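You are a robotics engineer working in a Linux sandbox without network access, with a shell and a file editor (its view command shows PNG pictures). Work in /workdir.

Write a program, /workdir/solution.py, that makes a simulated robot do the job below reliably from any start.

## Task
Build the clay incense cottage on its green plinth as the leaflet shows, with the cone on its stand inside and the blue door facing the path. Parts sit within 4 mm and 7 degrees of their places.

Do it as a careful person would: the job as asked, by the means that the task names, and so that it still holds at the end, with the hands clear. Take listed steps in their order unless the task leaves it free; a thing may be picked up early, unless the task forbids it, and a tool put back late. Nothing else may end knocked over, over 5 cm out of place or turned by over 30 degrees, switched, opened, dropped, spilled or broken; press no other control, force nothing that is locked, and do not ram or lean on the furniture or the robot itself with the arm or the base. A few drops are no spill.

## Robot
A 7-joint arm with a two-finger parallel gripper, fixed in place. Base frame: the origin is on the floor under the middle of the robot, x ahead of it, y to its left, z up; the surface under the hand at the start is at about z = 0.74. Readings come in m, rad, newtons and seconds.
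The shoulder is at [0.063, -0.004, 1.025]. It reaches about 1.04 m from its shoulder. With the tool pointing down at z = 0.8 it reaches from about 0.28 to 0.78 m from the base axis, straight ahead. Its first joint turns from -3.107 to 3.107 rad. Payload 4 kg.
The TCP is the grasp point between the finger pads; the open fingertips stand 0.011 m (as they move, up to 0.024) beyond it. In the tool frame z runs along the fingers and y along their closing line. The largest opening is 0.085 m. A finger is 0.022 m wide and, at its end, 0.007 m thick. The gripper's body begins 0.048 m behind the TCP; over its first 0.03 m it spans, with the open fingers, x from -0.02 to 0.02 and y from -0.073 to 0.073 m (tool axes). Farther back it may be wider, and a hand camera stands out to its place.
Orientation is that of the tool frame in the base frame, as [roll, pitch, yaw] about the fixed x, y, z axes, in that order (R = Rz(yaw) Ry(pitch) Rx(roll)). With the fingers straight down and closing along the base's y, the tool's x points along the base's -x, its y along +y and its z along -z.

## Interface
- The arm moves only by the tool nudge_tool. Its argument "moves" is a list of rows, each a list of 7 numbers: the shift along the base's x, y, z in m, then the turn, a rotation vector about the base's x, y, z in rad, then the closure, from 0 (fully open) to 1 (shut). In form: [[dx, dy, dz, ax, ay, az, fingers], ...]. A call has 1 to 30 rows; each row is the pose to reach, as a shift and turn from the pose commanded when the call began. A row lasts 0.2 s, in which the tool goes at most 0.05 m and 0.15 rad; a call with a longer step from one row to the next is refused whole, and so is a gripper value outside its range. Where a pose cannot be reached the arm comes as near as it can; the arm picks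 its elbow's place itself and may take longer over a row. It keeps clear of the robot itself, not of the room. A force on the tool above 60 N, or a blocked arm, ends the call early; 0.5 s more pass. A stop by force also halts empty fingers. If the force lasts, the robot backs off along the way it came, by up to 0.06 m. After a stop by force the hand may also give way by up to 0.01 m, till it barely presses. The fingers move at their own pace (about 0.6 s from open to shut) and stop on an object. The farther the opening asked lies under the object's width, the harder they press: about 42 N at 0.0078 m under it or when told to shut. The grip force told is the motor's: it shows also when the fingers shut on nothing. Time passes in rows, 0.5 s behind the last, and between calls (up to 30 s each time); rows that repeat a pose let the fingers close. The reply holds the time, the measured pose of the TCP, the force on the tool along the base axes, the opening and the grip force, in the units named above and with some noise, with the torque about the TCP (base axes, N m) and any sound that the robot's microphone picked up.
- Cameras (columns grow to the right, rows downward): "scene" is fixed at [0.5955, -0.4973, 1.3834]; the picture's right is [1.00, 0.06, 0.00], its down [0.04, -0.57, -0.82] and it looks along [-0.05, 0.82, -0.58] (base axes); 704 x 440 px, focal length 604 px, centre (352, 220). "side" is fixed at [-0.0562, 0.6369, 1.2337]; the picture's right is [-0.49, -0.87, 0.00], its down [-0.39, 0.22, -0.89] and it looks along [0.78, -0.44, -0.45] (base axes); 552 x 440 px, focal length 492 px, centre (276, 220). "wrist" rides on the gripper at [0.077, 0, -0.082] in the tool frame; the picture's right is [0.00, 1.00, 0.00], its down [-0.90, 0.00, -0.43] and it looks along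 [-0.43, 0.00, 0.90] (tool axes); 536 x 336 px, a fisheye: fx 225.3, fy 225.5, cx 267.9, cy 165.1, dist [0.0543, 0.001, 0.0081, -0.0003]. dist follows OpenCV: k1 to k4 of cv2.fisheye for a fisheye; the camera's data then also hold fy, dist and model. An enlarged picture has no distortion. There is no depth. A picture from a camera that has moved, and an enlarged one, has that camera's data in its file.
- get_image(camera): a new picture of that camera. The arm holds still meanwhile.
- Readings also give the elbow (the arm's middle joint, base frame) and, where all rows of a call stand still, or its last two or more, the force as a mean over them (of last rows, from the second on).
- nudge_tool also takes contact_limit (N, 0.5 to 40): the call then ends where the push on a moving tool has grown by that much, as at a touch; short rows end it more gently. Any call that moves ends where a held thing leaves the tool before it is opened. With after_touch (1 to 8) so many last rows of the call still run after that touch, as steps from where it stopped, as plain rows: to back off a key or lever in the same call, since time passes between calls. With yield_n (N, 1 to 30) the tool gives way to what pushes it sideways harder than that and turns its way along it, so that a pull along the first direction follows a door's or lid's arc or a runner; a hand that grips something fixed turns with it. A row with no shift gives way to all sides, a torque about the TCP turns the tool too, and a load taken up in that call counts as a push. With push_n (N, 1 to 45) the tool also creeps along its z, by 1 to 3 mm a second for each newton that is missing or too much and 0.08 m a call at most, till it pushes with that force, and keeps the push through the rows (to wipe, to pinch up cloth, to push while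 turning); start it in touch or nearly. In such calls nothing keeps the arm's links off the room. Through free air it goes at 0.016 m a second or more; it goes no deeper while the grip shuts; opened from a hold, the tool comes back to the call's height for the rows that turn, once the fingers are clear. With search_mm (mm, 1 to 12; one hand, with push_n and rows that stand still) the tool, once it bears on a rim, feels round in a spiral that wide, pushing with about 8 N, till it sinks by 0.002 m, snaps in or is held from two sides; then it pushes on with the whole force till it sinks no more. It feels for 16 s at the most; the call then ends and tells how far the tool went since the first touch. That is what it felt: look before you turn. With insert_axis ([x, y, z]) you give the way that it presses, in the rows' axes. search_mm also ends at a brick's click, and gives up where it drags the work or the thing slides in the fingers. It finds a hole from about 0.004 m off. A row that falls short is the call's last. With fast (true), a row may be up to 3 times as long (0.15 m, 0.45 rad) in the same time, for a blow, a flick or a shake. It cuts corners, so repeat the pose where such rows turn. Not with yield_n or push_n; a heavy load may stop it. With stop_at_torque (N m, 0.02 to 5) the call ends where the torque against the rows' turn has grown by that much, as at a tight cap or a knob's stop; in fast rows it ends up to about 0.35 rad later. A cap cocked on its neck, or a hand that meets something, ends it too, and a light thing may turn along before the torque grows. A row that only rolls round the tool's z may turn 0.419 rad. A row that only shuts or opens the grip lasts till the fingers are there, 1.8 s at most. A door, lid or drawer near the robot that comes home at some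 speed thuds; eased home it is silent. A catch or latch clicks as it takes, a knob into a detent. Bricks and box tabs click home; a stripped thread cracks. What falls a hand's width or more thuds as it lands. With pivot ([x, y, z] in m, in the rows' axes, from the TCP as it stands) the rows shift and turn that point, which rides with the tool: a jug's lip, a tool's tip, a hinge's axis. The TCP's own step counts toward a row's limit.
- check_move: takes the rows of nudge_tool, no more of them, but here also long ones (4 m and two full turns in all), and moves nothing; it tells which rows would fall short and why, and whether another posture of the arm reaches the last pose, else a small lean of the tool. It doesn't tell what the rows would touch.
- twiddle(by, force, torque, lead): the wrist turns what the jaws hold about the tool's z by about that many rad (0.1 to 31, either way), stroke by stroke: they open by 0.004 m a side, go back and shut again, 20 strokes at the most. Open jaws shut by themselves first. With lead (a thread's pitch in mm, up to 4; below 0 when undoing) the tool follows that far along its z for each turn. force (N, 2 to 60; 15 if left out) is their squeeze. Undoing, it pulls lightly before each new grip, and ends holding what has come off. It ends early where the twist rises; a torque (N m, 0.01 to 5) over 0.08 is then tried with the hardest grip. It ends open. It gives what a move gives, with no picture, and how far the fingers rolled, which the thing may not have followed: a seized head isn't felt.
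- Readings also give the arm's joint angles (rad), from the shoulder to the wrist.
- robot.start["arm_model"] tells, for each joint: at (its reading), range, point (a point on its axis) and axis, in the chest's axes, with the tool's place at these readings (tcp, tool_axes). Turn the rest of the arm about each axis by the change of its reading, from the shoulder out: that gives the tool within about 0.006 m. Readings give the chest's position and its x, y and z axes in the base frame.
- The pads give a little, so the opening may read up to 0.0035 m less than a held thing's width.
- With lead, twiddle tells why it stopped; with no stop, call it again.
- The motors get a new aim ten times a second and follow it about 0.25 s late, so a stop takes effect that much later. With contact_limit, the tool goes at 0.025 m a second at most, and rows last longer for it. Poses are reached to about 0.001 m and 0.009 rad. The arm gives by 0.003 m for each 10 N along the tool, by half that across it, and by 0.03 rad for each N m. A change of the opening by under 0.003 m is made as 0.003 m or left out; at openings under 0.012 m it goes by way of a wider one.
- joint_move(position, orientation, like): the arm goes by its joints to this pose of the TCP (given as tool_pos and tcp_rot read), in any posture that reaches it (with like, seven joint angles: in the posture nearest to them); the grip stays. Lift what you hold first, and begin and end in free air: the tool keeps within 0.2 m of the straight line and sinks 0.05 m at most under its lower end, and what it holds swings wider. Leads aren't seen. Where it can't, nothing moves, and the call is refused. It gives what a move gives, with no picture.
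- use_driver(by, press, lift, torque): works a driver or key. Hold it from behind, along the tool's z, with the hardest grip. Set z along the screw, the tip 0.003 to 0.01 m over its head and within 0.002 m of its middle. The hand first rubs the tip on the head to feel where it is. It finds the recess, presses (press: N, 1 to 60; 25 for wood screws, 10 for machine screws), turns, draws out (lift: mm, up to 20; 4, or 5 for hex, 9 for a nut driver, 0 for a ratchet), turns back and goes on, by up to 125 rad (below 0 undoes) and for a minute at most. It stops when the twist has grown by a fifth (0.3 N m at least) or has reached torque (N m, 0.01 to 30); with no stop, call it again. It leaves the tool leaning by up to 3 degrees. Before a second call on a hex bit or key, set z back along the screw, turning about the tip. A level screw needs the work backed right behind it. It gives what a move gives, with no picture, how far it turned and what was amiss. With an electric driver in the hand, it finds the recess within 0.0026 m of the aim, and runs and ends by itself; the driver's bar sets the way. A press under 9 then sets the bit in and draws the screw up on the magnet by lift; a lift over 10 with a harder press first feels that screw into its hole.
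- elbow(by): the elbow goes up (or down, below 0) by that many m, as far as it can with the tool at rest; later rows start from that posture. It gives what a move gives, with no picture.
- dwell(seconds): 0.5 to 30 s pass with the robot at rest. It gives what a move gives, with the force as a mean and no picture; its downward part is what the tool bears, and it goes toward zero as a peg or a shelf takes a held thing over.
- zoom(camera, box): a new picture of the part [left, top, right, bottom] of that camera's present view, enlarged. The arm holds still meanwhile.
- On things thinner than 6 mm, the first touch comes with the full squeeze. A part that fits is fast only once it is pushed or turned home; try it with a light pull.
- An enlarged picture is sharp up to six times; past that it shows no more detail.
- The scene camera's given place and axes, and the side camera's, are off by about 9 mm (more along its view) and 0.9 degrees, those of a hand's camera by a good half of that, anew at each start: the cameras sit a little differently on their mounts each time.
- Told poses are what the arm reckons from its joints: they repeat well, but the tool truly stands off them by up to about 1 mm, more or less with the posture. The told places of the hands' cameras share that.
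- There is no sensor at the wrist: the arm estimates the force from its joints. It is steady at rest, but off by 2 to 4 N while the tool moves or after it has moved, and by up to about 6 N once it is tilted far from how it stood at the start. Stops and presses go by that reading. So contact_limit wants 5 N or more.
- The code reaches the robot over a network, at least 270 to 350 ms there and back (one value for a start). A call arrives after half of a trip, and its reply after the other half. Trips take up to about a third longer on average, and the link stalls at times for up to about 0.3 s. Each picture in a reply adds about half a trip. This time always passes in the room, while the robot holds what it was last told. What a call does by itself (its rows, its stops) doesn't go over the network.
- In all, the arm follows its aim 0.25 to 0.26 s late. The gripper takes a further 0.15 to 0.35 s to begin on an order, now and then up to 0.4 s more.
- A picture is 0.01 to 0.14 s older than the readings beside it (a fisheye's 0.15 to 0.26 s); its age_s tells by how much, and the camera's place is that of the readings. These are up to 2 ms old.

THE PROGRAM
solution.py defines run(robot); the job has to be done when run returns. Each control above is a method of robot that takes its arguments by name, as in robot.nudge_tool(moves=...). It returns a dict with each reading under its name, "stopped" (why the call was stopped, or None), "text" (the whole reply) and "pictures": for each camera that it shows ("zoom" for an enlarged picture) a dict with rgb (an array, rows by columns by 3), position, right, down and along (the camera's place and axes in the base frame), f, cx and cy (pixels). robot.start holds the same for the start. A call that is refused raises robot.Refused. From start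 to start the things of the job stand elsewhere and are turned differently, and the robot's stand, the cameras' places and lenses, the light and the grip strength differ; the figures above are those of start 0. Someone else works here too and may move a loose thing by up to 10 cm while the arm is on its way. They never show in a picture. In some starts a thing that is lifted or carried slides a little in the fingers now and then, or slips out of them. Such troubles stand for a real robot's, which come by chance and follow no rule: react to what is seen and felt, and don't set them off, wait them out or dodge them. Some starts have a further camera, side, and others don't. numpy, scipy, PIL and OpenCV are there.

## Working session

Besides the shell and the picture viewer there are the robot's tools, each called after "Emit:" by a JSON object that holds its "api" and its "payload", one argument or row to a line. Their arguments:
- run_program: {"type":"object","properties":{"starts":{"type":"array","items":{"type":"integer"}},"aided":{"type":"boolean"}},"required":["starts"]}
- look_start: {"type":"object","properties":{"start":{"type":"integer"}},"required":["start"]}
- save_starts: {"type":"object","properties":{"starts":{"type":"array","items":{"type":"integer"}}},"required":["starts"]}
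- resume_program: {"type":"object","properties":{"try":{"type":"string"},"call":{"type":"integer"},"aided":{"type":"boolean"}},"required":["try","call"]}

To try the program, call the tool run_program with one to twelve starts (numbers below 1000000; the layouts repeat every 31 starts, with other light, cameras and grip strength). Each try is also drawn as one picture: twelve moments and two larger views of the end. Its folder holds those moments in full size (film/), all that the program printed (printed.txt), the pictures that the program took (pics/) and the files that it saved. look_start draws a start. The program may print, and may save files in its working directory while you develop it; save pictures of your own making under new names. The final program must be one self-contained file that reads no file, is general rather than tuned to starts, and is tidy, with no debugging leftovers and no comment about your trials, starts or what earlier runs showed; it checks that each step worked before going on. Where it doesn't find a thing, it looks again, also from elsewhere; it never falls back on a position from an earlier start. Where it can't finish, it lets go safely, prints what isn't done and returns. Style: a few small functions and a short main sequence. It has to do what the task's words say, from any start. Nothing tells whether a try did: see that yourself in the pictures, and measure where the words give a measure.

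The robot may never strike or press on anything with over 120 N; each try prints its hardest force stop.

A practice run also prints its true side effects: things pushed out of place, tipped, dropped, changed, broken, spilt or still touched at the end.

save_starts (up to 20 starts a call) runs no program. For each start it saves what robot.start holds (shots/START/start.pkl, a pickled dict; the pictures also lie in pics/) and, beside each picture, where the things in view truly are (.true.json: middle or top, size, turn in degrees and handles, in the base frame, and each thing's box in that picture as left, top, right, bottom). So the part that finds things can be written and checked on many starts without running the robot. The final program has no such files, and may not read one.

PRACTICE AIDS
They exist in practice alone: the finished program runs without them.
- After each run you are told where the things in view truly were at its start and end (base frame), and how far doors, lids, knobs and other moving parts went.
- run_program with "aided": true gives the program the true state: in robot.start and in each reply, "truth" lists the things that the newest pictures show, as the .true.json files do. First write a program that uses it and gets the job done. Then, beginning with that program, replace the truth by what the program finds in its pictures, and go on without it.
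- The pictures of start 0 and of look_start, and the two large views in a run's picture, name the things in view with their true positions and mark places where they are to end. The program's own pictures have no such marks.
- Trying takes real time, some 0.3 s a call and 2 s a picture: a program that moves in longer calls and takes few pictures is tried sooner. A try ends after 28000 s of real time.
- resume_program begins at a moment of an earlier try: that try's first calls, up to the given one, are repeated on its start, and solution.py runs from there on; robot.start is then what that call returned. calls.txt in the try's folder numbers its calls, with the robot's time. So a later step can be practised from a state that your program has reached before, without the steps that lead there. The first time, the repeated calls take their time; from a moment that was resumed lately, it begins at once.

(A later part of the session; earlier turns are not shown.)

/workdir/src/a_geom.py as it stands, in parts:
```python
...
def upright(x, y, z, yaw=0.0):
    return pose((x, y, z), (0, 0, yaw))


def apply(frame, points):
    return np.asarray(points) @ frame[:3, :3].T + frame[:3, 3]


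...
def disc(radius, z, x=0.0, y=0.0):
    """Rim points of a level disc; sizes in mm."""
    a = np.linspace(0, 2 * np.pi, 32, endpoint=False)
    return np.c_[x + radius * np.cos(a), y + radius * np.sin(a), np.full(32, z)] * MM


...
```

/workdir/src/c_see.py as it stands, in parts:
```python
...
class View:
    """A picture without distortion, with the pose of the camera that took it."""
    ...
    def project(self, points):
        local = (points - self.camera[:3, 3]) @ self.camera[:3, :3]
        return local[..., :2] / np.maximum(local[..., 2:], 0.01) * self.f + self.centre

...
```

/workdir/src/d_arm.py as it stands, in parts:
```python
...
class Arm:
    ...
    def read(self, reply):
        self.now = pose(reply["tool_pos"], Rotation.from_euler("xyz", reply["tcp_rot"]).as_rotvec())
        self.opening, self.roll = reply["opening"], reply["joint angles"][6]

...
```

Emit:
{"api": "run_program", "payload": {
  "starts": [5,7,8,9,10,11,12,13],
  "aided": true
}}

```text
start 5: the program ran to its end; ended at 36 s after 24 calls; force stops 0; side effects: none; picture: runs/013_start5/film.png
truly, at the start (base frame, m): cottage plinth middle [0.552, 0.161, 0.75], turned -47.0 degrees; grooved post middle [0.663, 0.394, 0.78], turned -31.0 degrees; grooved post middle [0.725, 0.086, 0.78], turned -129.0 degrees; grooved post middle [0.716, 0.012, 0.78], turned -28.0 degrees; grooved post middle [0.851, 0.08, 0.78], turned 79.0 degrees; square window wall middle [0.453, 0.449, 0.778], turned 47.0 degrees; door wall middle [0.483, 0.42, 0.778], turned 47.0 degrees; square window wall middle [0.514, 0.392, 0.778], turned 47.0 degrees; round window wall middle [0.545, 0.363, 0.778], turned 47.0 degrees; incense stand middle [0.68, 0.256, 0.752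], turned 133.0 degrees; incense cone middle [0.698, 0.529, 0.755], turned -170.0 degrees; cottage roof middle [0.759, 0.206, 0.779], turned -140.0 degrees; cottage chimney middle [0.636, 0.303, 0.755], turned 125.0 degrees
truly, at the end (base frame, m): cottage plinth middle [0.552, 0.161, 0.75], turned -47.0 degrees; grooved post middle [0.663, 0.394, 0.78], turned -31.0 degrees; grooved post middle [0.725, 0.086, 0.78], turned -129.0 degrees; grooved post middle [0.716, 0.012, 0.78], turned -28.0 degrees; grooved post middle [0.851, 0.08, 0.78], turned 79.0 degrees; square window wall middle [0.453, 0.449, 0.778], turned 47.0 degrees; door wall middle [0.483, 0.42, 0.778], turned 47.0 degrees; square window wall middle [0.514, 0.392, 0.778], turned 47.0 degrees; round window wall middle [0.545, 0.363, 0.778], turned 47.0 degrees; incense stand middle [0.68, 0.256, 0.752], turned 133.0 degrees; incense cone middle [0.698, 0.529, 0.755], turned -170.0 degrees; cottage roof middle [0.759, 0.206, 0.779], turned -140.0 degrees; cottage chimney middle [0.636, 0.303, 0.755], turned 125.0 degrees; slotted drying block middle [0.499, 0.406, 0.749], turned -43.0 degrees; hand crank middle [0.265, 0.587, 0.751], turned 45.0 degrees; feed board middle [0.276, 0.714, 0.775], turned 45.0 degrees

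start 7: the program ran to its end; ended at 30 s after 23 calls; force stops 0; side effects: none; picture: runs/013_start7/film.png
truly, at the start (base frame, m): cottage plinth middle [0.573, 0.201, 0.75], turned -11.0 degrees; grooved post middle [0.348, 0.334, 0.78], turned 42.0 degrees; grooved post middle [0.721, 0.245, 0.78], turned 173.0 degrees; grooved post middle [0.657, 0.089, 0.78], turned 69.0 degrees; grooved post middle [0.647, -0.016, 0.78], turned 154.0 degrees; square window wall middle [0.394, 0.424, 0.778], turned 36.0 degrees; door wall middle [0.419, 0.39, 0.778], turned 36.0 degrees; square window wall middle [0.444, 0.356, 0.778], turned 36.0 degrees; round window wall middle [0.468, 0.322, 0.778], turned 36.0 degrees; incense stand middle [0.545, 0.45, 0.752], turned 93.0 degrees; incense cone middle [0.42, 0.587, 0.755], turned 163.0 degrees; cottage roof middle [0.842, 0.168, 0.779], turned 9.0 degrees; cottage chimney middle [0.512, 0.516, 0.755], turned -137.0 degrees; slotted drying block middle [0.431, 0.373, 0.749], turned -54.0 degrees
truly, at the end (base frame, m): cottage plinth middle [0.573, 0.201, 0.75], turned -11.0 degrees; grooved post middle [0.348, 0.334, 0.78], turned 42.0 degrees; grooved post middle [0.721, 0.245, 0.78], turned 173.0 degrees; grooved post middle [0.657, 0.089, 0.78], turned 69.0 degrees; grooved post middle [0.647, -0.016, 0.78], turned 154.0 degrees; square window wall middle [0.394, 0.424, 0.778], turned 36.0 degrees; door wall middle [0.419, 0.39, 0.778], turned 36.0 degrees; square window wall middle [0.444, 0.356, 0.778], turned 36.0 degrees; round window wall middle [0.468, 0.322, 0.778], turned 36.0 degrees; incense stand middle [0.545, 0.45, 0.752], turned 93.0 degrees; incense cone middle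 [0.42, 0.587, 0.755], turned 163.0 degrees; cottage roof middle [0.842, 0.168, 0.779], turned 9.0 degrees; cottage chimney middle [0.512, 0.516, 0.755], turned -137.0 degrees; slotted drying block middle [0.431, 0.373, 0.749], turned -54.0 degrees; hand crank middle [0.229, 0.623, 0.751], turned 45.0 degrees; feed board middle [0.24, 0.75, 0.775], turned 45.0 degrees

start 8: the program ran to its end; ended at 30 s after 23 calls; force stops 0; side effects: none; picture: runs/013_start8/film.png
truly, at the start (base frame, m): cottage plinth middle [0.583, 0.396, 0.75], turned -47.0 degrees; grooved post middle [0.576, 0.087, 0.78], turned 18.0 degrees; grooved post middle [0.665, 0.195, 0.78], turned -113.0 degrees; grooved post middle [0.699, 0.134, 0.78], turned 60.0 degrees; grooved post middle [0.652, 0.3, 0.78], turned -151.0 degrees; square window wall middle [0.352, 0.418, 0.778], turned 47.0 degrees; door wall middle [0.382, 0.389, 0.778], turned 47.0 degrees; square window wall middle [0.413, 0.36, 0.778], turned 47.0 degrees; round window wall middle [0.443, 0.331, 0.778], turned 47.0 degrees; incense stand middle [0.347, 0.583, 0.752], turned -50.0 degrees; incense cone middle [0.292, 0.331, 0.755], turned -56.0 degrees; cottage roof middle [0.85, 0.138, 0.779], turned 151.0 degrees; cottage chimney middle [0.561, 0.239, 0.755], turned 161.0 degrees; slotted drying block middle [0.397, 0.375, 0.749], turned -43.0 degrees
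truly, at the end (base frame, m): cottage plinth middle [0.583, 0.396, 0.75], turned -47.0 degrees; grooved post middle [0.576, 0.087, 0.78], turned 18.0 degrees; grooved post middle [0.665, 0.195, 0.78], turned -113.0 degrees; grooved post middle [0.699, 0.134, 0.78], turned 60.0 degrees; grooved post middle [0.652, 0.3, 0.78], turned -151.0 degrees; square window wall middle [0.352, 0.418, 0.778], turned 47.0 degrees; door wall middle [0.382, 0.389, 0.778], turned 47.0 degrees; square window wall middle [0.413, 0.36, 0.778], turned 47.0 degrees; round window wall middle [0.443, 0.331, 0.778], turned 47.0 degrees; incense stand middle [0.347, 0.583, 0.752], turned -50.0 degrees; incense cone middle [0.292, 0.331, 0.755], turned -56.0 degrees; cottage roof middle [0.85, 0.138, 0.779], turned 151.0 degrees; cottage chimney middle [0.561, 0.239, 0.755], turned 161.0 degrees; slotted drying block middle [0.397, 0.375, 0.749], turned -43.0 degrees; hand crank middle [0.194, 0.658, 0.751], turned 45.0 degrees

start 9: the program ran to its end; ended at 31 s after 23 calls; force stops 0; side effects: none; picture: runs/013_start9/film.png
truly, at the start (base frame, m): cottage plinth middle [0.672, 0.195, 0.75], turned -16.0 degrees; grooved post middle [0.727, -0.052, 0.78], turned -164.0 degrees; grooved post middle [0.696, -0.109, 0.78], turned 112.0 degrees; grooved post middle [0.408, 0.159, 0.78], turned -168.0 degrees; grooved post middle [0.45, 0.119, 0.78], turned -75.0 degrees; square window wall middle [0.377, 0.346, 0.778], turned 75.0 degrees; door wall middle [0.417, 0.335, 0.778], turned 75.0 degrees; square window wall middle [0.458, 0.324, 0.778], turned 75.0 degrees; round window wall middle [0.499, 0.314, 0.778], turned 75.0 degrees; incense stand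 middle [0.439, 0.565, 0.752], turned -48.0 degrees; incense cone middle [0.493, 0.451, 0.755], turned 30.0 degrees; cottage roof middle [0.928, 0.02, 0.779], turned -38.0 degrees; cottage chimney middle [0.342, 0.446, 0.755], turned -139.0 degrees; slotted drying block middle [0.438, 0.33, 0.749], turned -15.0 degrees; cottage leaflet middle [0.869, 0.362, 0.873], turned -41.0 degrees
truly, at the end (base frame, m): cottage plinth middle [0.672, 0.195, 0.75], turned -16.0 degrees; grooved post middle [0.727, -0.052, 0.78], turned -164.0 degrees; grooved post middle [0.696, -0.109, 0.78], turned 112.0 degrees; grooved post middle [0.408, 0.159, 0.78], turned -168.0 degrees; grooved post middle [0.45, 0.119, 0.78], turned -75.0 degrees; square window wall middle [0.377, 0.346, 0.778], turned 75.0 degrees; door wall middle [0.417, 0.335, 0.778], turned 75.0 degrees; square window wall middle [0.458, 0.324, 0.778], turned 75.0 degrees; round window wall middle [0.499, 0.314, 0.778], turned 75.0 degrees; incense stand middle [0.439, 0.565, 0.752], turned -48.0 degrees; incense cone middle [0.493, 0.451, 0.755], turned 30.0 degrees; cottage roof middle [0.928, 0.02, 0.779], turned -38.0 degrees; cottage chimney middle [0.342, 0.446, 0.755], turned -139.0 degrees; slotted drying block middle [0.438, 0.33, 0.749], turned -15.0 degrees; hand crank middle [0.229, 0.552, 0.751], turned 45.0 degrees; feed board middle [0.24, 0.679, 0.775], turned 45.0 degrees

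start 10: the program ran to its end; ended at 33 s after 23 calls; force stops 0; side effects: none; picture: runs/013_start10/film.png
truly, at the start (base frame, m): cottage plinth middle [0.652, 0.133, 0.75], turned 34.0 degrees; grooved post middle [0.516, 0.003, 0.78], turned 104.0 degrees; grooved post middle [0.554, 0.03, 0.78], turned -175.0 degrees; grooved post middle [0.436, 0.149, 0.78], turned 79.0 degrees; grooved post middle [0.771, 0.036, 0.78], turned -155.0 degrees; square window wall middle [0.425, 0.342, 0.778], turned 57.0 degrees; door wall middle [0.461, 0.319, 0.778], turned 57.0 degrees; square window wall middle [0.496, 0.297, 0.778], turned 57.0 degrees; round window wall middle [0.531, 0.274, 0.778], turned 57.0 degrees; incense stand middle [0.357, 0.252, 0.752], turned -169.0 degrees; incense cone middle [0.296, 0.233, 0.755], turned -125.0 degrees; cottage roof middle [0.829, -0.107, 0.779], turned -176.0 degrees; cottage chimney middle [0.486, 0.097, 0.755], turned -14.0 degrees; slotted drying block middle [0.478, 0.308, 0.749], turned -33.0 degrees; cottage leaflet middle [0.837, 0.317, 0.873], turned -38.0 degrees
truly, at the end (base frame, m): cottage plinth middle [0.652, 0.133, 0.75], turned 34.0 degrees; grooved post middle [0.516, 0.003, 0.78], turned 104.0 degrees; grooved post middle [0.554, 0.03, 0.78], turned -175.0 degrees; grooved post middle [0.436, 0.149, 0.78], turned 79.0 degrees; grooved post middle [0.771, 0.036, 0.78], turned -155.0 degrees; square window wall middle [0.425, 0.342, 0.778], turned 57.0 degrees; door wall middle [0.461, 0.319, 0.778], turned 57.0 degrees; square window wall middle [0.496, 0.297, 0.778], turned 57.0 degrees; round window wall middle [0.531, 0.274, 0.778], turned 57.0 degrees; incense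 stand middle [0.357, 0.252, 0.752], turned -169.0 degrees; incense cone middle [0.296, 0.233, 0.755], turned -125.0 degrees; cottage roof middle [0.829, -0.107, 0.779], turned -176.0 degrees; cottage chimney middle [0.486, 0.097, 0.755], turned -14.0 degrees; feed board middle [0.24, 0.608, 0.775], turned 45.0 degrees; hand crank middle [0.229, 0.481, 0.751], turned 45.0 degrees; slotted drying block middle [0.478, 0.308, 0.749], turned -33.0 degrees

start 11: the program ran to its end; ended at 36 s after 24 calls; force stops 0; side effects: none; picture: runs/013_start11/film.png
truly, at the start (base frame, m): cottage plinth middle [0.623, -0.01, 0.75], turned -147.0 degrees; grooved post middle [0.455, -0.091, 0.78], turned 62.0 degrees; grooved post middle [0.411, 0.165, 0.78], turned 36.0 degrees; grooved post middle [0.688, -0.258, 0.78], turned 127.0 degrees; grooved post middle [0.473, 0.029, 0.78], turned -118.0 degrees; square window wall middle [0.573, 0.278, 0.778], turned -6.0 degrees; door wall middle [0.568, 0.236, 0.778], turned -6.0 degrees; square window wall middle [0.564, 0.195, 0.778], turned -6.0 degrees; round window wall middle [0.56, 0.153, 0.778], turned -6.0 degrees; incense stand middle [0.441, 0.265, 0.752], turned 55.0 degrees; incense cone middle [0.485, 0.095, 0.755], turned -174.0 degrees; cottage roof middle [0.543, -0.286, 0.779], turned -27.0 degrees; cottage chimney middle [0.672, 0.321, 0.755], turned -110.0 degrees; scrap tray middle [0.635, -0.55, 0.755], turned -90.0 degrees
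truly, at the end (base frame, m): cottage plinth middle [0.623, -0.01, 0.75], turned -147.0 degrees; grooved post middle [0.455, -0.091, 0.78], turned 62.0 degrees; grooved post middle [0.411, 0.165, 0.78], turned 36.0 degrees; grooved post middle [0.688, -0.258, 0.78], turned 127.0 degrees; grooved post middle [0.473, 0.029, 0.78], turned -118.0 degrees; square window wall middle [0.573, 0.278, 0.778], turned -6.0 degrees; door wall middle [0.568, 0.236, 0.778], turned -6.0 degrees; square window wall middle [0.564, 0.195, 0.778], turned -6.0 degrees; round window wall middle [0.56, 0.153, 0.778], turned -6.0 degrees; incense stand middle [0.441, 0.265, 0.752], turned 55.0 degrees; incense cone middle [0.485, 0.095, 0.755], turned -174.0 degrees; cottage roof middle [0.543, -0.286, 0.779], turned -27.0 degrees; cottage chimney middle [0.672, 0.321, 0.755], turned -110.0 degrees; spacer block middle [0.5, 0.63, 0.758], turned -90.0 degrees; hand crank middle [0.552, 0.528, 0.751], turned 0.0 degrees; bearing block middle [0.5, 0.69, 0.755], turned -90.0 degrees

start 12: the program ran to its end; ended at 32 s after 23 calls; force stops 0; side effects: none; picture: runs/013_start12/film.png
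truly, at the start (base frame, m): cottage plinth middle [0.473, 0.265, 0.75], turned -135.0 degrees; grooved post middle [0.588, -0.04, 0.78], turned -57.0 degrees; grooved post middle [0.564, 0.116, 0.78], turned 144.0 degrees; grooved post middle [0.57, 0.357, 0.78], turned -81.0 degrees; grooved post middle [0.295, 0.17, 0.78], turned 83.0 degrees; square window wall middle [0.257, 0.44, 0.778], turned 32.0 degrees; door wall middle [0.28, 0.404, 0.778], turned 32.0 degrees; square window wall middle [0.302, 0.369, 0.778], turned 32.0 degrees; round window wall middle [0.325, 0.333, 0.778], turned 32.0 degrees; incense stand middle [0.398, 0.163, 0.752], turned -72.0 degrees; incense cone middle [0.464, 0.467, 0.755], turned 64.0 degrees; cottage roof middle [0.674, 0.027, 0.779], turned -158.0 degrees; cottage chimney middle [0.348, 0.18, 0.755], turned -42.0 degrees; slotted drying block middle [0.291, 0.386, 0.749], turned -58.0 degrees
truly, at the end (base frame, m): cottage plinth middle [0.473, 0.265, 0.75], turned -135.0 degrees; grooved post middle [0.588, -0.04, 0.78], turned -57.0 degrees; grooved post middle [0.564, 0.116, 0.78], turned 144.0 degrees; grooved post middle [0.57, 0.357, 0.78], turned -81.0 degrees; grooved post middle [0.295, 0.17, 0.78], turned 83.0 degrees; square window wall middle [0.257, 0.44, 0.778], turned 32.0 degrees; door wall middle [0.28, 0.404, 0.778], turned 32.0 degrees; square window wall middle [0.302, 0.369, 0.778], turned 32.0 degrees; round window wall middle [0.325, 0.333, 0.778], turned 32.0 degrees; incense stand middle [0.398, 0.163, 0.752], turned -72.0 degrees; incense cone middle [0.464, 0.467, 0.755], turned 64.0 degrees; cottage roof middle [0.674, 0.027, 0.779], turned -158.0 degrees; cottage chimney middle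 [0.348, 0.18, 0.755], turned -42.0 degrees; cottage leaflet middle [0.633, 0.521, 0.873], turned -49.0 degrees; slotted drying block middle [0.291, 0.386, 0.749], turned -58.0 degrees; hand crank middle [0.123, 0.587, 0.751], turned 45.0 degrees

start 13: the program ran to its end; ended at 36 s after 24 calls; force stops 0; side effects: none; picture: runs/013_start13/film.png
truly, at the start (base frame, m): cottage plinth middle [0.662, 0.091, 0.75], turned -116.0 degrees; grooved post middle [0.618, 0.235, 0.78], turned 45.0 degrees; grooved post middle [0.746, -0.004, 0.78], turned -178.0 degrees; grooved post middle [0.686, -0.076, 0.78], turned -141.0 degrees; grooved post middle [0.545, -0.012, 0.78], turned -67.0 degrees; square window wall middle [0.431, 0.281, 0.778], turned 22.0 degrees; door wall middle [0.447, 0.242, 0.778], turned 22.0 degrees; square window wall middle [0.463, 0.203, 0.778], turned 22.0 degrees; round window wall middle [0.479, 0.164, 0.778], turned 22.0 degrees; incense stand middle [0.58, -0.054, 0.752], turned -73.0 degrees; incense cone middle [0.356, 0.326, 0.755], turned -148.0 degrees; cottage roof middle [0.839, -0.085, 0.779], turned -74.0 degrees; cottage chimney middle [0.352, 0.117, 0.755], turned -133.0 degrees
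truly, at the end (base frame, m): cottage plinth middle [0.662, 0.091, 0.75], turned -116.0 degrees; grooved post middle [0.618, 0.235, 0.78], turned 45.0 degrees; grooved post middle [0.746, -0.004, 0.78], turned -178.0 degrees; grooved post middle [0.686, -0.076, 0.78], turned -141.0 degrees; grooved post middle [0.545, -0.012, 0.78], turned -67.0 degrees; square window wall middle [0.431, 0.281, 0.778], turned 22.0 degrees; door wall middle [0.447, 0.242, 0.778], turned 22.0 degrees; square window wall middle [0.463, 0.203, 0.778], turned 22.0 degrees; round window wall middle [0.479, 0.164, 0.778], turned 22.0 degrees; incense stand middle [0.58, -0.054, 0.752], turned -73.0 degrees; incense cone middle [0.356, 0.326, 0.755], turned -148.0 degrees; cottage roof middle [0.839, -0.085, 0.779], turned -74.0 degrees; cottage chimney middle [0.352, 0.117, 0.755], turned -133.0 degrees; feed board middle [0.24, 0.608, 0.775], turned 45.0 degrees; hand crank middle [0.229, 0.481, 0.751], turned 45.0 degrees; feed board middle [0.163, 0.686, 0.775], turned 45.0 degrees
```

```bash
cd /workdir; python3 - <<'EOF'
import pickle,cv2,numpy as np
rows=[]
for s in (5,10,11,12):
    L,T=pickle.load(open(f'runs/013_start{s}/log.pkl','rb'))
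    rows.append(np.hstack([cv2.resize(e['rgb'],(268,268),interpolation=cv2.INTER_AREA) for e in L]))
    print([e['rgb'].shape for e in L],[round(e['f']) for e in L])
cv2.imwrite('tmp/scan.png',np.vstack(rows)[...,::-1])
EOF
```

```text
[(536, 536, 3), (536, 536, 3), (536, 536, 3), (536, 536, 3), (536, 536, 3), (536, 536, 3), (536, 536, 3)] [383, 383, 384, 384, 384, 383, 384]
[(536, 536, 3), (536, 536, 3), (536, 536, 3), (536, 536, 3), (536, 536, 3), (536, 536, 3), (536, 536, 3)] [384, 383, 383, 383, 384, 383, 383]
[(536, 536, 3), (536, 536, 3), (536, 536, 3), (536, 536, 3), (536, 536, 3), (536, 536, 3), (536, 536, 3)] [383, 383, 383, 383, 383, 383, 383]
[(536, 536, 3), (536, 536, 3), (536, 536, 3), (536, 536, 3), (536, 536, 3), (536, 536, 3), (536, 536, 3)] [384, 383, 383, 383, 383, 383, 383]
```

View /workdir/tmp/scan.png

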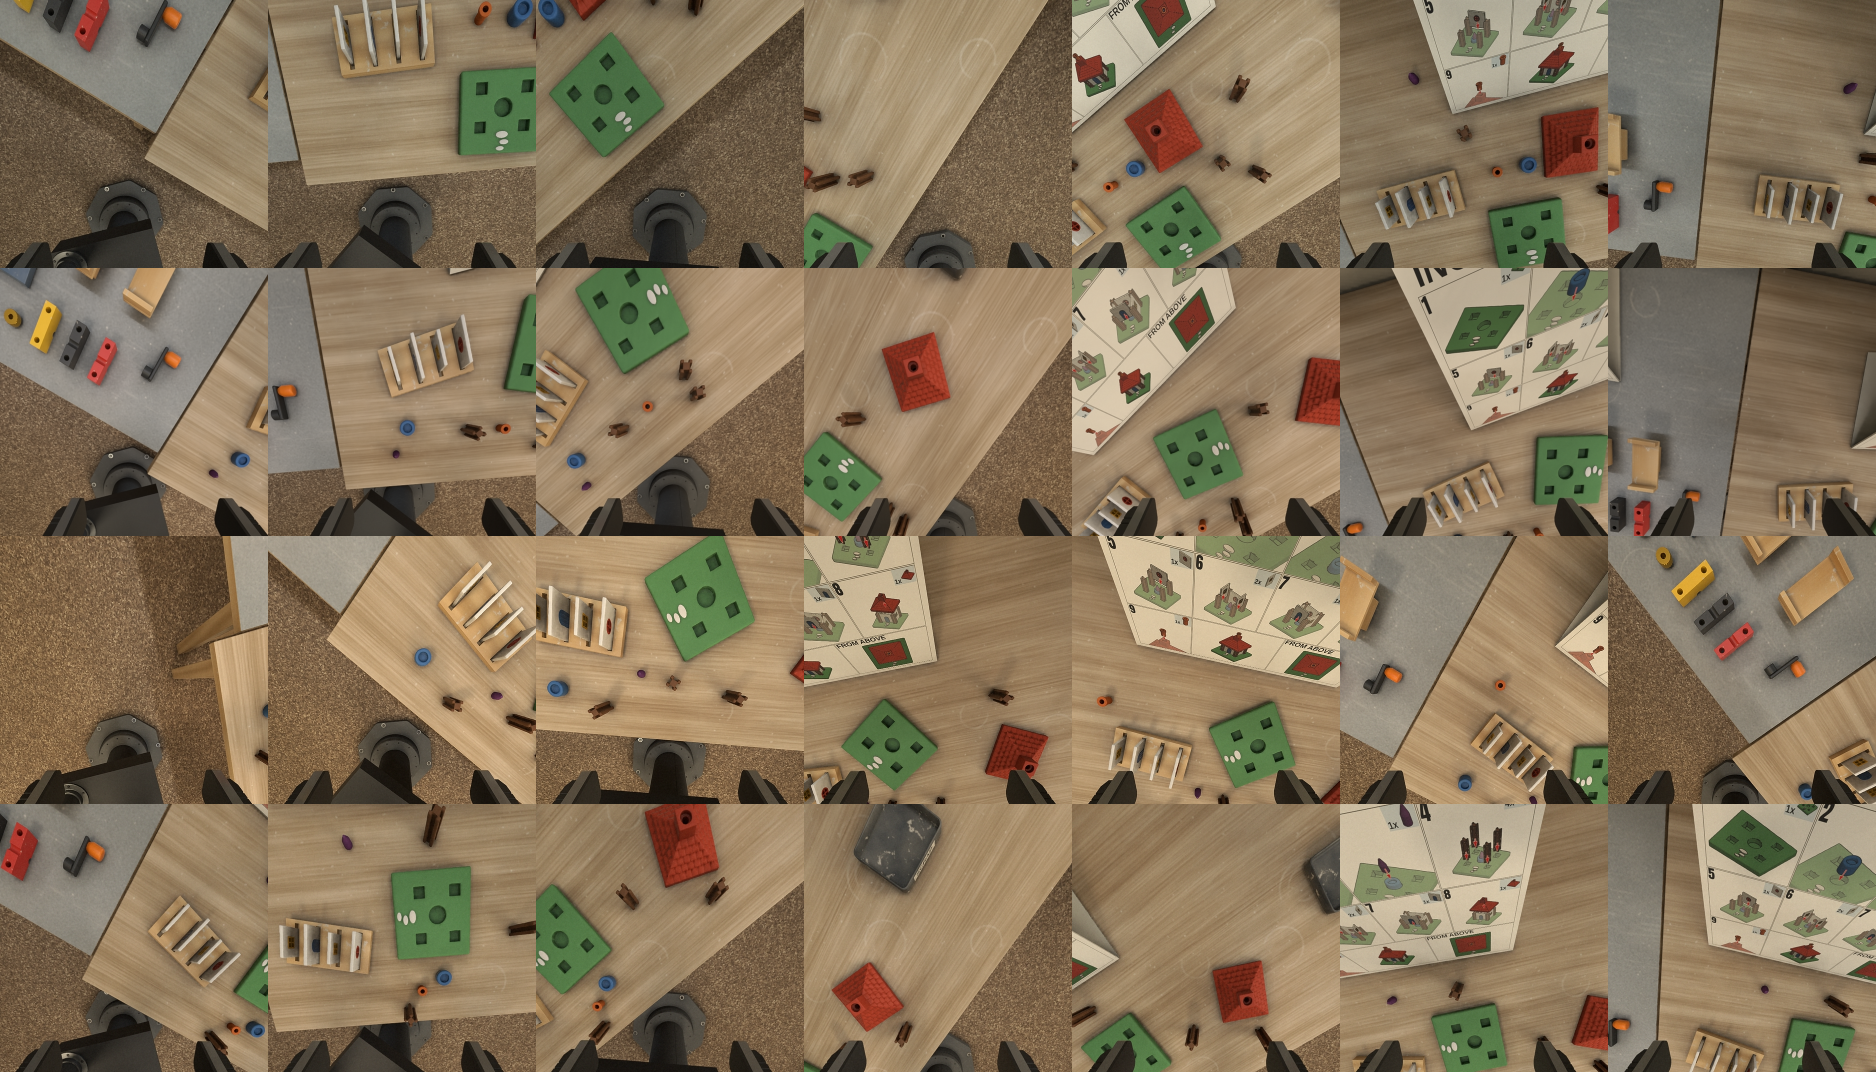

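```bash
cd /workdir; cat > tools/load.py <<'EOF'
import pickle,sys,numpy as np,cv2
np.set_printoptions(precision=3,suppress=True,linewidth=200)
def src(*names):
    ns={'__name__':'m'}
    import types; m=types.ModuleType('m'); sys.modules['m']=m
    exec(''.join(open(f'/workdir/src/{n}.py').read() for n in names),m.__dict__); return m
def picture(e):
    t=e['told']; return dict(rgb=e['rgb'],position=t[:3,3],right=t[:3,0],down=t[:3,1],along=t[:3,2],f=e['f'],cx=e['centre'][0]+.5,cy=e['centre'][1]+.5)
EOF
python3 - <<'EOF'
import sys; sys.path.insert(0,'tools')
from load import *
m=src('a_geom','b_shapes','c_see')
for s in (5,7,8,9,10,11,12,13):
    L,T=pickle.load(open(f'runs/013_start{s}/log.pkl','rb'))
    pl=[t for t in T if 'plinth' in t['name']][0]; c=np.array(pl['centre'])
    lf=[t for e in L for t in e['truth']+list(T) if 'leaflet' in t['name']]
    out=[]
    for e in L:
        v=m.View(picture(e),np.eye(4),np.zeros(3))
        def samp(P):
            px=v.project(P); ok=((px>0)&(px<535)).all(1)
            if ok.sum()<len(P)*.4: return None
            return np.median(v.tones[px[ok,1].astype(int),px[ok,0].astype(int)],0).round(2)
        w=samp(m.disc(125,740)+[c[0],c[1],0]); g=samp(m.disc(62,758)+[c[0],c[1],0])
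        if w is not None: out.append(f'w{w} g{g}')
    print(s,' '.join(out[:3]))
    if lf:
        t=lf[0]; F=m.upright(*t['centre'][:2],.74,np.radians(t['yaw'])); print('   leaflet',t['size'],t['yaw'],end=' ')
        P=m.apply(F,[(x,-.0965+z*.45,z) for x in np.linspace(-.19,.19,30) for z in (.02,.05,.08,.11)])
        for e in L:
            v=m.View(picture(e),np.eye(4),np.zeros(3)); px=v.project(P); ok=((px>0)&(px<535)).all(1)
            if ok.sum()>40: print(np.median(v.tones[px[ok,1].astype(int),px[ok,0].astype(int)],0).round(2),end=' ')
        print()
EOF
```

```text
5 w[ 0.13 -0.23  4.89] g[-0.38 -0.45  4.58] w[ 0.13 -0.24  4.81] g[-0.38 -0.45  4.48] w[ 0.12 -0.23  4.98] g[-0.38 -0.47  4.56]
   leaflet [0.42, 0.193, 0.265] -44.0 [ 0.04 -0.12  5.25] [ 0.03 -0.11  5.18] 
7 w[ 0.18 -0.27  4.91] g[-0.32 -0.5   4.58] w[ 0.19 -0.27  4.93] g[-0.33 -0.5   4.6 ] w[ 0.18 -0.27  4.99] g[-0.3  -0.5   4.64]
   leaflet [0.42, 0.193, 0.265] -53.0 [ 0.1  -0.17  5.07] 
8 w[ 0.14 -0.24  4.8 ] g[-0.37 -0.46  4.45] w[ 0.14 -0.25  4.8 ] g[-0.37 -0.47  4.46] w[ 0.15 -0.25  4.82] g[-0.35 -0.46  4.45]
   leaflet [0.42, 0.193, 0.265] -47.0 [ 0.06 -0.14  5.23] 
9 w[ 0.19 -0.27  4.95] g[-0.32 -0.5   4.57] w[ 0.18 -0.27  4.88] g[-0.32 -0.51  4.63] w[ 0.2  -0.28  4.83] g[-0.29 -0.49  4.46]
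   leaflet [0.42, 0.193, 0.265] -41.0 [ 0.11 -0.17  5.14] [ 0.11 -0.16  5.28] 
10 w[ 0.15 -0.22  4.95] gNone w[ 0.15 -0.23  4.92] g[-0.35 -0.46  4.55] w[ 0.15 -0.23  4.93] g[-0.35 -0.46  4.63]
   leaflet [0.42, 0.193, 0.265] -38.0 [ 0.08 -0.14  5.21] [ 0.08 -0.15  5.22] 
11 w[ 0.17 -0.28  5.02] g[-0.33 -0.5   4.68] w[ 0.18 -0.28  4.85] g[-0.3  -0.5   4.53] w[ 0.18 -0.28  4.92] g[-0.3  -0.49  4.59]
12 w[ 0.15 -0.26  4.91] gNone w[ 0.15 -0.26  4.91] g[-0.34 -0.49  4.59] w[ 0.15 -0.26  4.91] g[-0.35 -0.49  4.55]
   leaflet [0.42, 0.193, 0.265] -49.0 [ 0.07 -0.15  5.18] [ 0.08 -0.15  5.21] 
13 w[ 0.16 -0.22  4.86] g[-0.34 -0.44  4.49] w[ 0.17 -0.22  4.78] g[-0.34 -0.45  4.46] w[ 0.18 -0.23  4.8 ] g[-0.32 -0.44  4.47]
   leaflet [0.42, 0.193, 0.265] -45.0 [ 0.08 -0.13  5.15] [ 0.08 -0.13  5.07] 
```

```bash
cd /workdir; python3 - <<'EOF'
import sys; sys.path.insert(0,'tools')
from load import *
m=src('a_geom','b_shapes','c_see')
ims=[]
for s,ks in ((10,(4,5,6)),(12,(4,5,6)),(5,(4,5))):
    L,T=pickle.load(open(f'runs/013_start{s}/log.pkl','rb'))
    t=[t for e in L for t in e['truth']+list(T) if 'leaflet' in t['name']][0]
    F=m.upright(*t['centre'][:2],.74,np.radians(t['yaw']))
    for k in ks:
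        v=m.View(picture(L[k]),np.eye(4),np.zeros(3)); im=v.rgb.copy()
        for back,col in ((.0965,(255,0,0)),(.125,(0,0,255))):
            P=m.apply(F,[(-.21,-.0965,0),(.21,-.0965,0),(.21,-.0965+back,.265),(-.21,-.0965+back,.265)])
            cv2.polylines(im,[v.project(P).astype(np.int32)],True,col,1)
        P=m.apply(F,[(-.21,-.0965,0),(.21,-.0965,0),(.21,.0965,0),(-.21,.0965,0)]); cv2.polylines(im,[v.project(P).astype(np.int32)],True,(0,160,0),1)
        ims.append(cv2.resize(im,(420,420),interpolation=cv2.INTER_AREA))
cv2.imwrite('tmp/a.png',np.vstack([np.hstack(ims[:4]),np.hstack(ims[4:])])[...,::-1])
EOF
```

```text
(no output)
```

View /workdir/tmp/a.png

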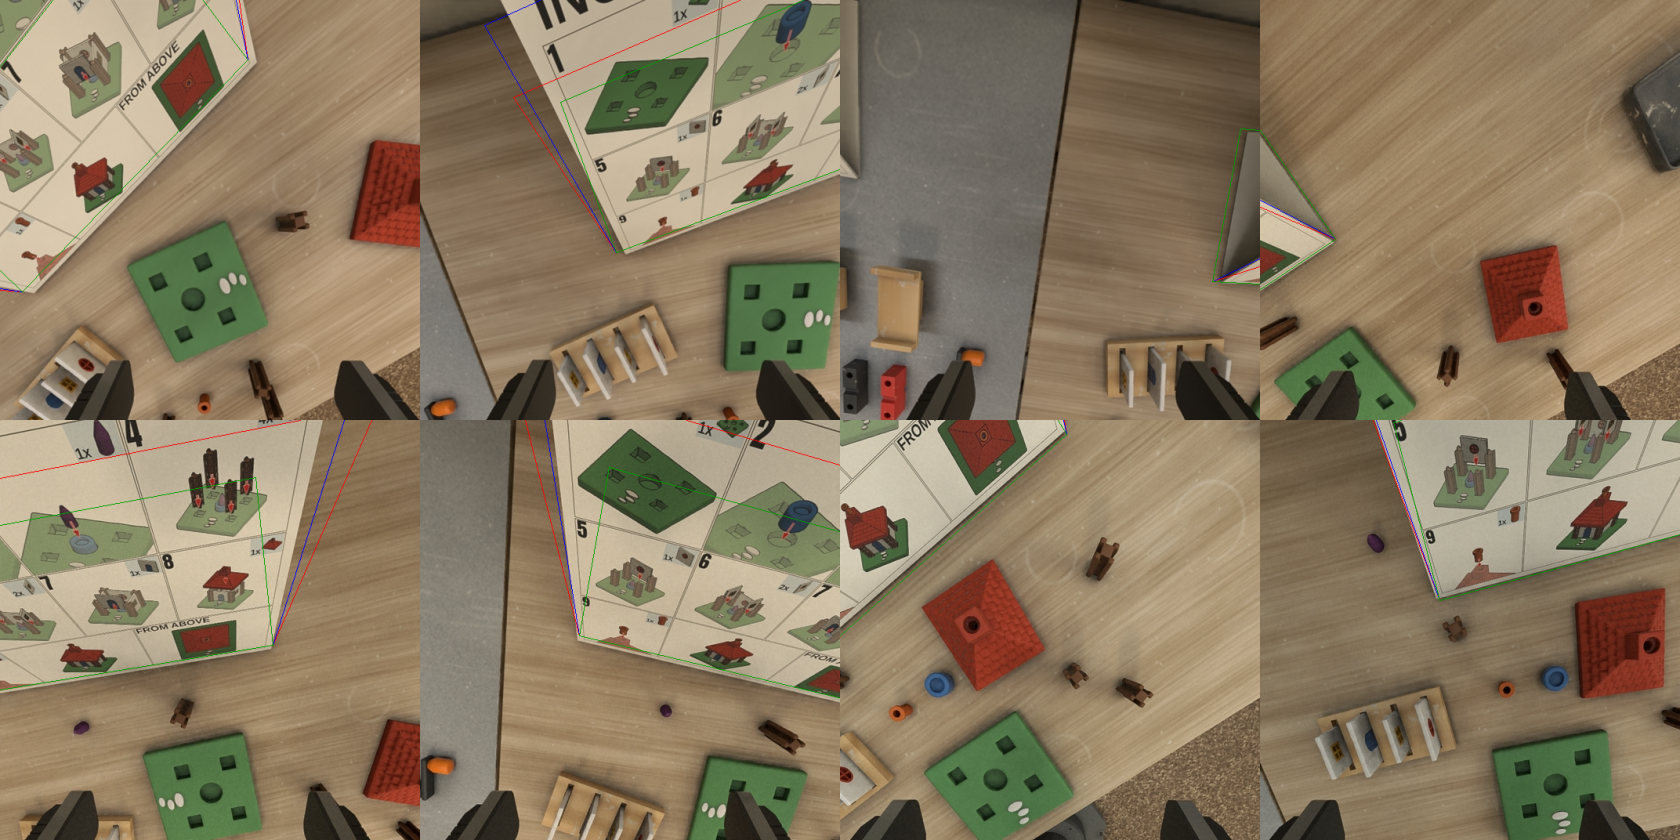

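```bash
cd /workdir; python3 - <<'EOF'
import sys; sys.path.insert(0,'tools')
from load import *
m=src('a_geom','b_shapes','c_see')
E=[]
L,T=pickle.load(open('runs/013_start10/log.pkl','rb')); E+=[(L[1],[.15,-.23,4.92]),(L[5],[.15,-.23,4.92])]
L=pickle.load(open('runs/012_start5/log.pkl','rb'))
for tag in ('top door wall','B door wall','D door wall','posts'):
    E.append(([e for e in L if e['tag']==tag][-1],[.13,-.24,4.89]))
rows=[[],[],[],[]]
for e,w in E:
    v=m.View(picture(e),np.eye(4),np.array(w)); r,b,l=np.moveaxis(v.tones,2,0)
    def g(x,lo,hi): return cv2.applyColorMap(np.clip((x-lo)/(hi-lo)*255,0,255).astype(np.uint8),cv2.COLORMAP_TURBO)[...,::-1]
    for row,im in zip(rows,(v.rgb,g(r,-.4,.4),g(b,-.4,.4),g(l,-1.5,.7))): row.append(cv2.resize(im,(300,300),interpolation=cv2.INTER_AREA))
cv2.imwrite('tmp/a.png',np.vstack([np.hstack(r) for r in rows])[...,::-1])
EOF
```

```text
(no output)
```

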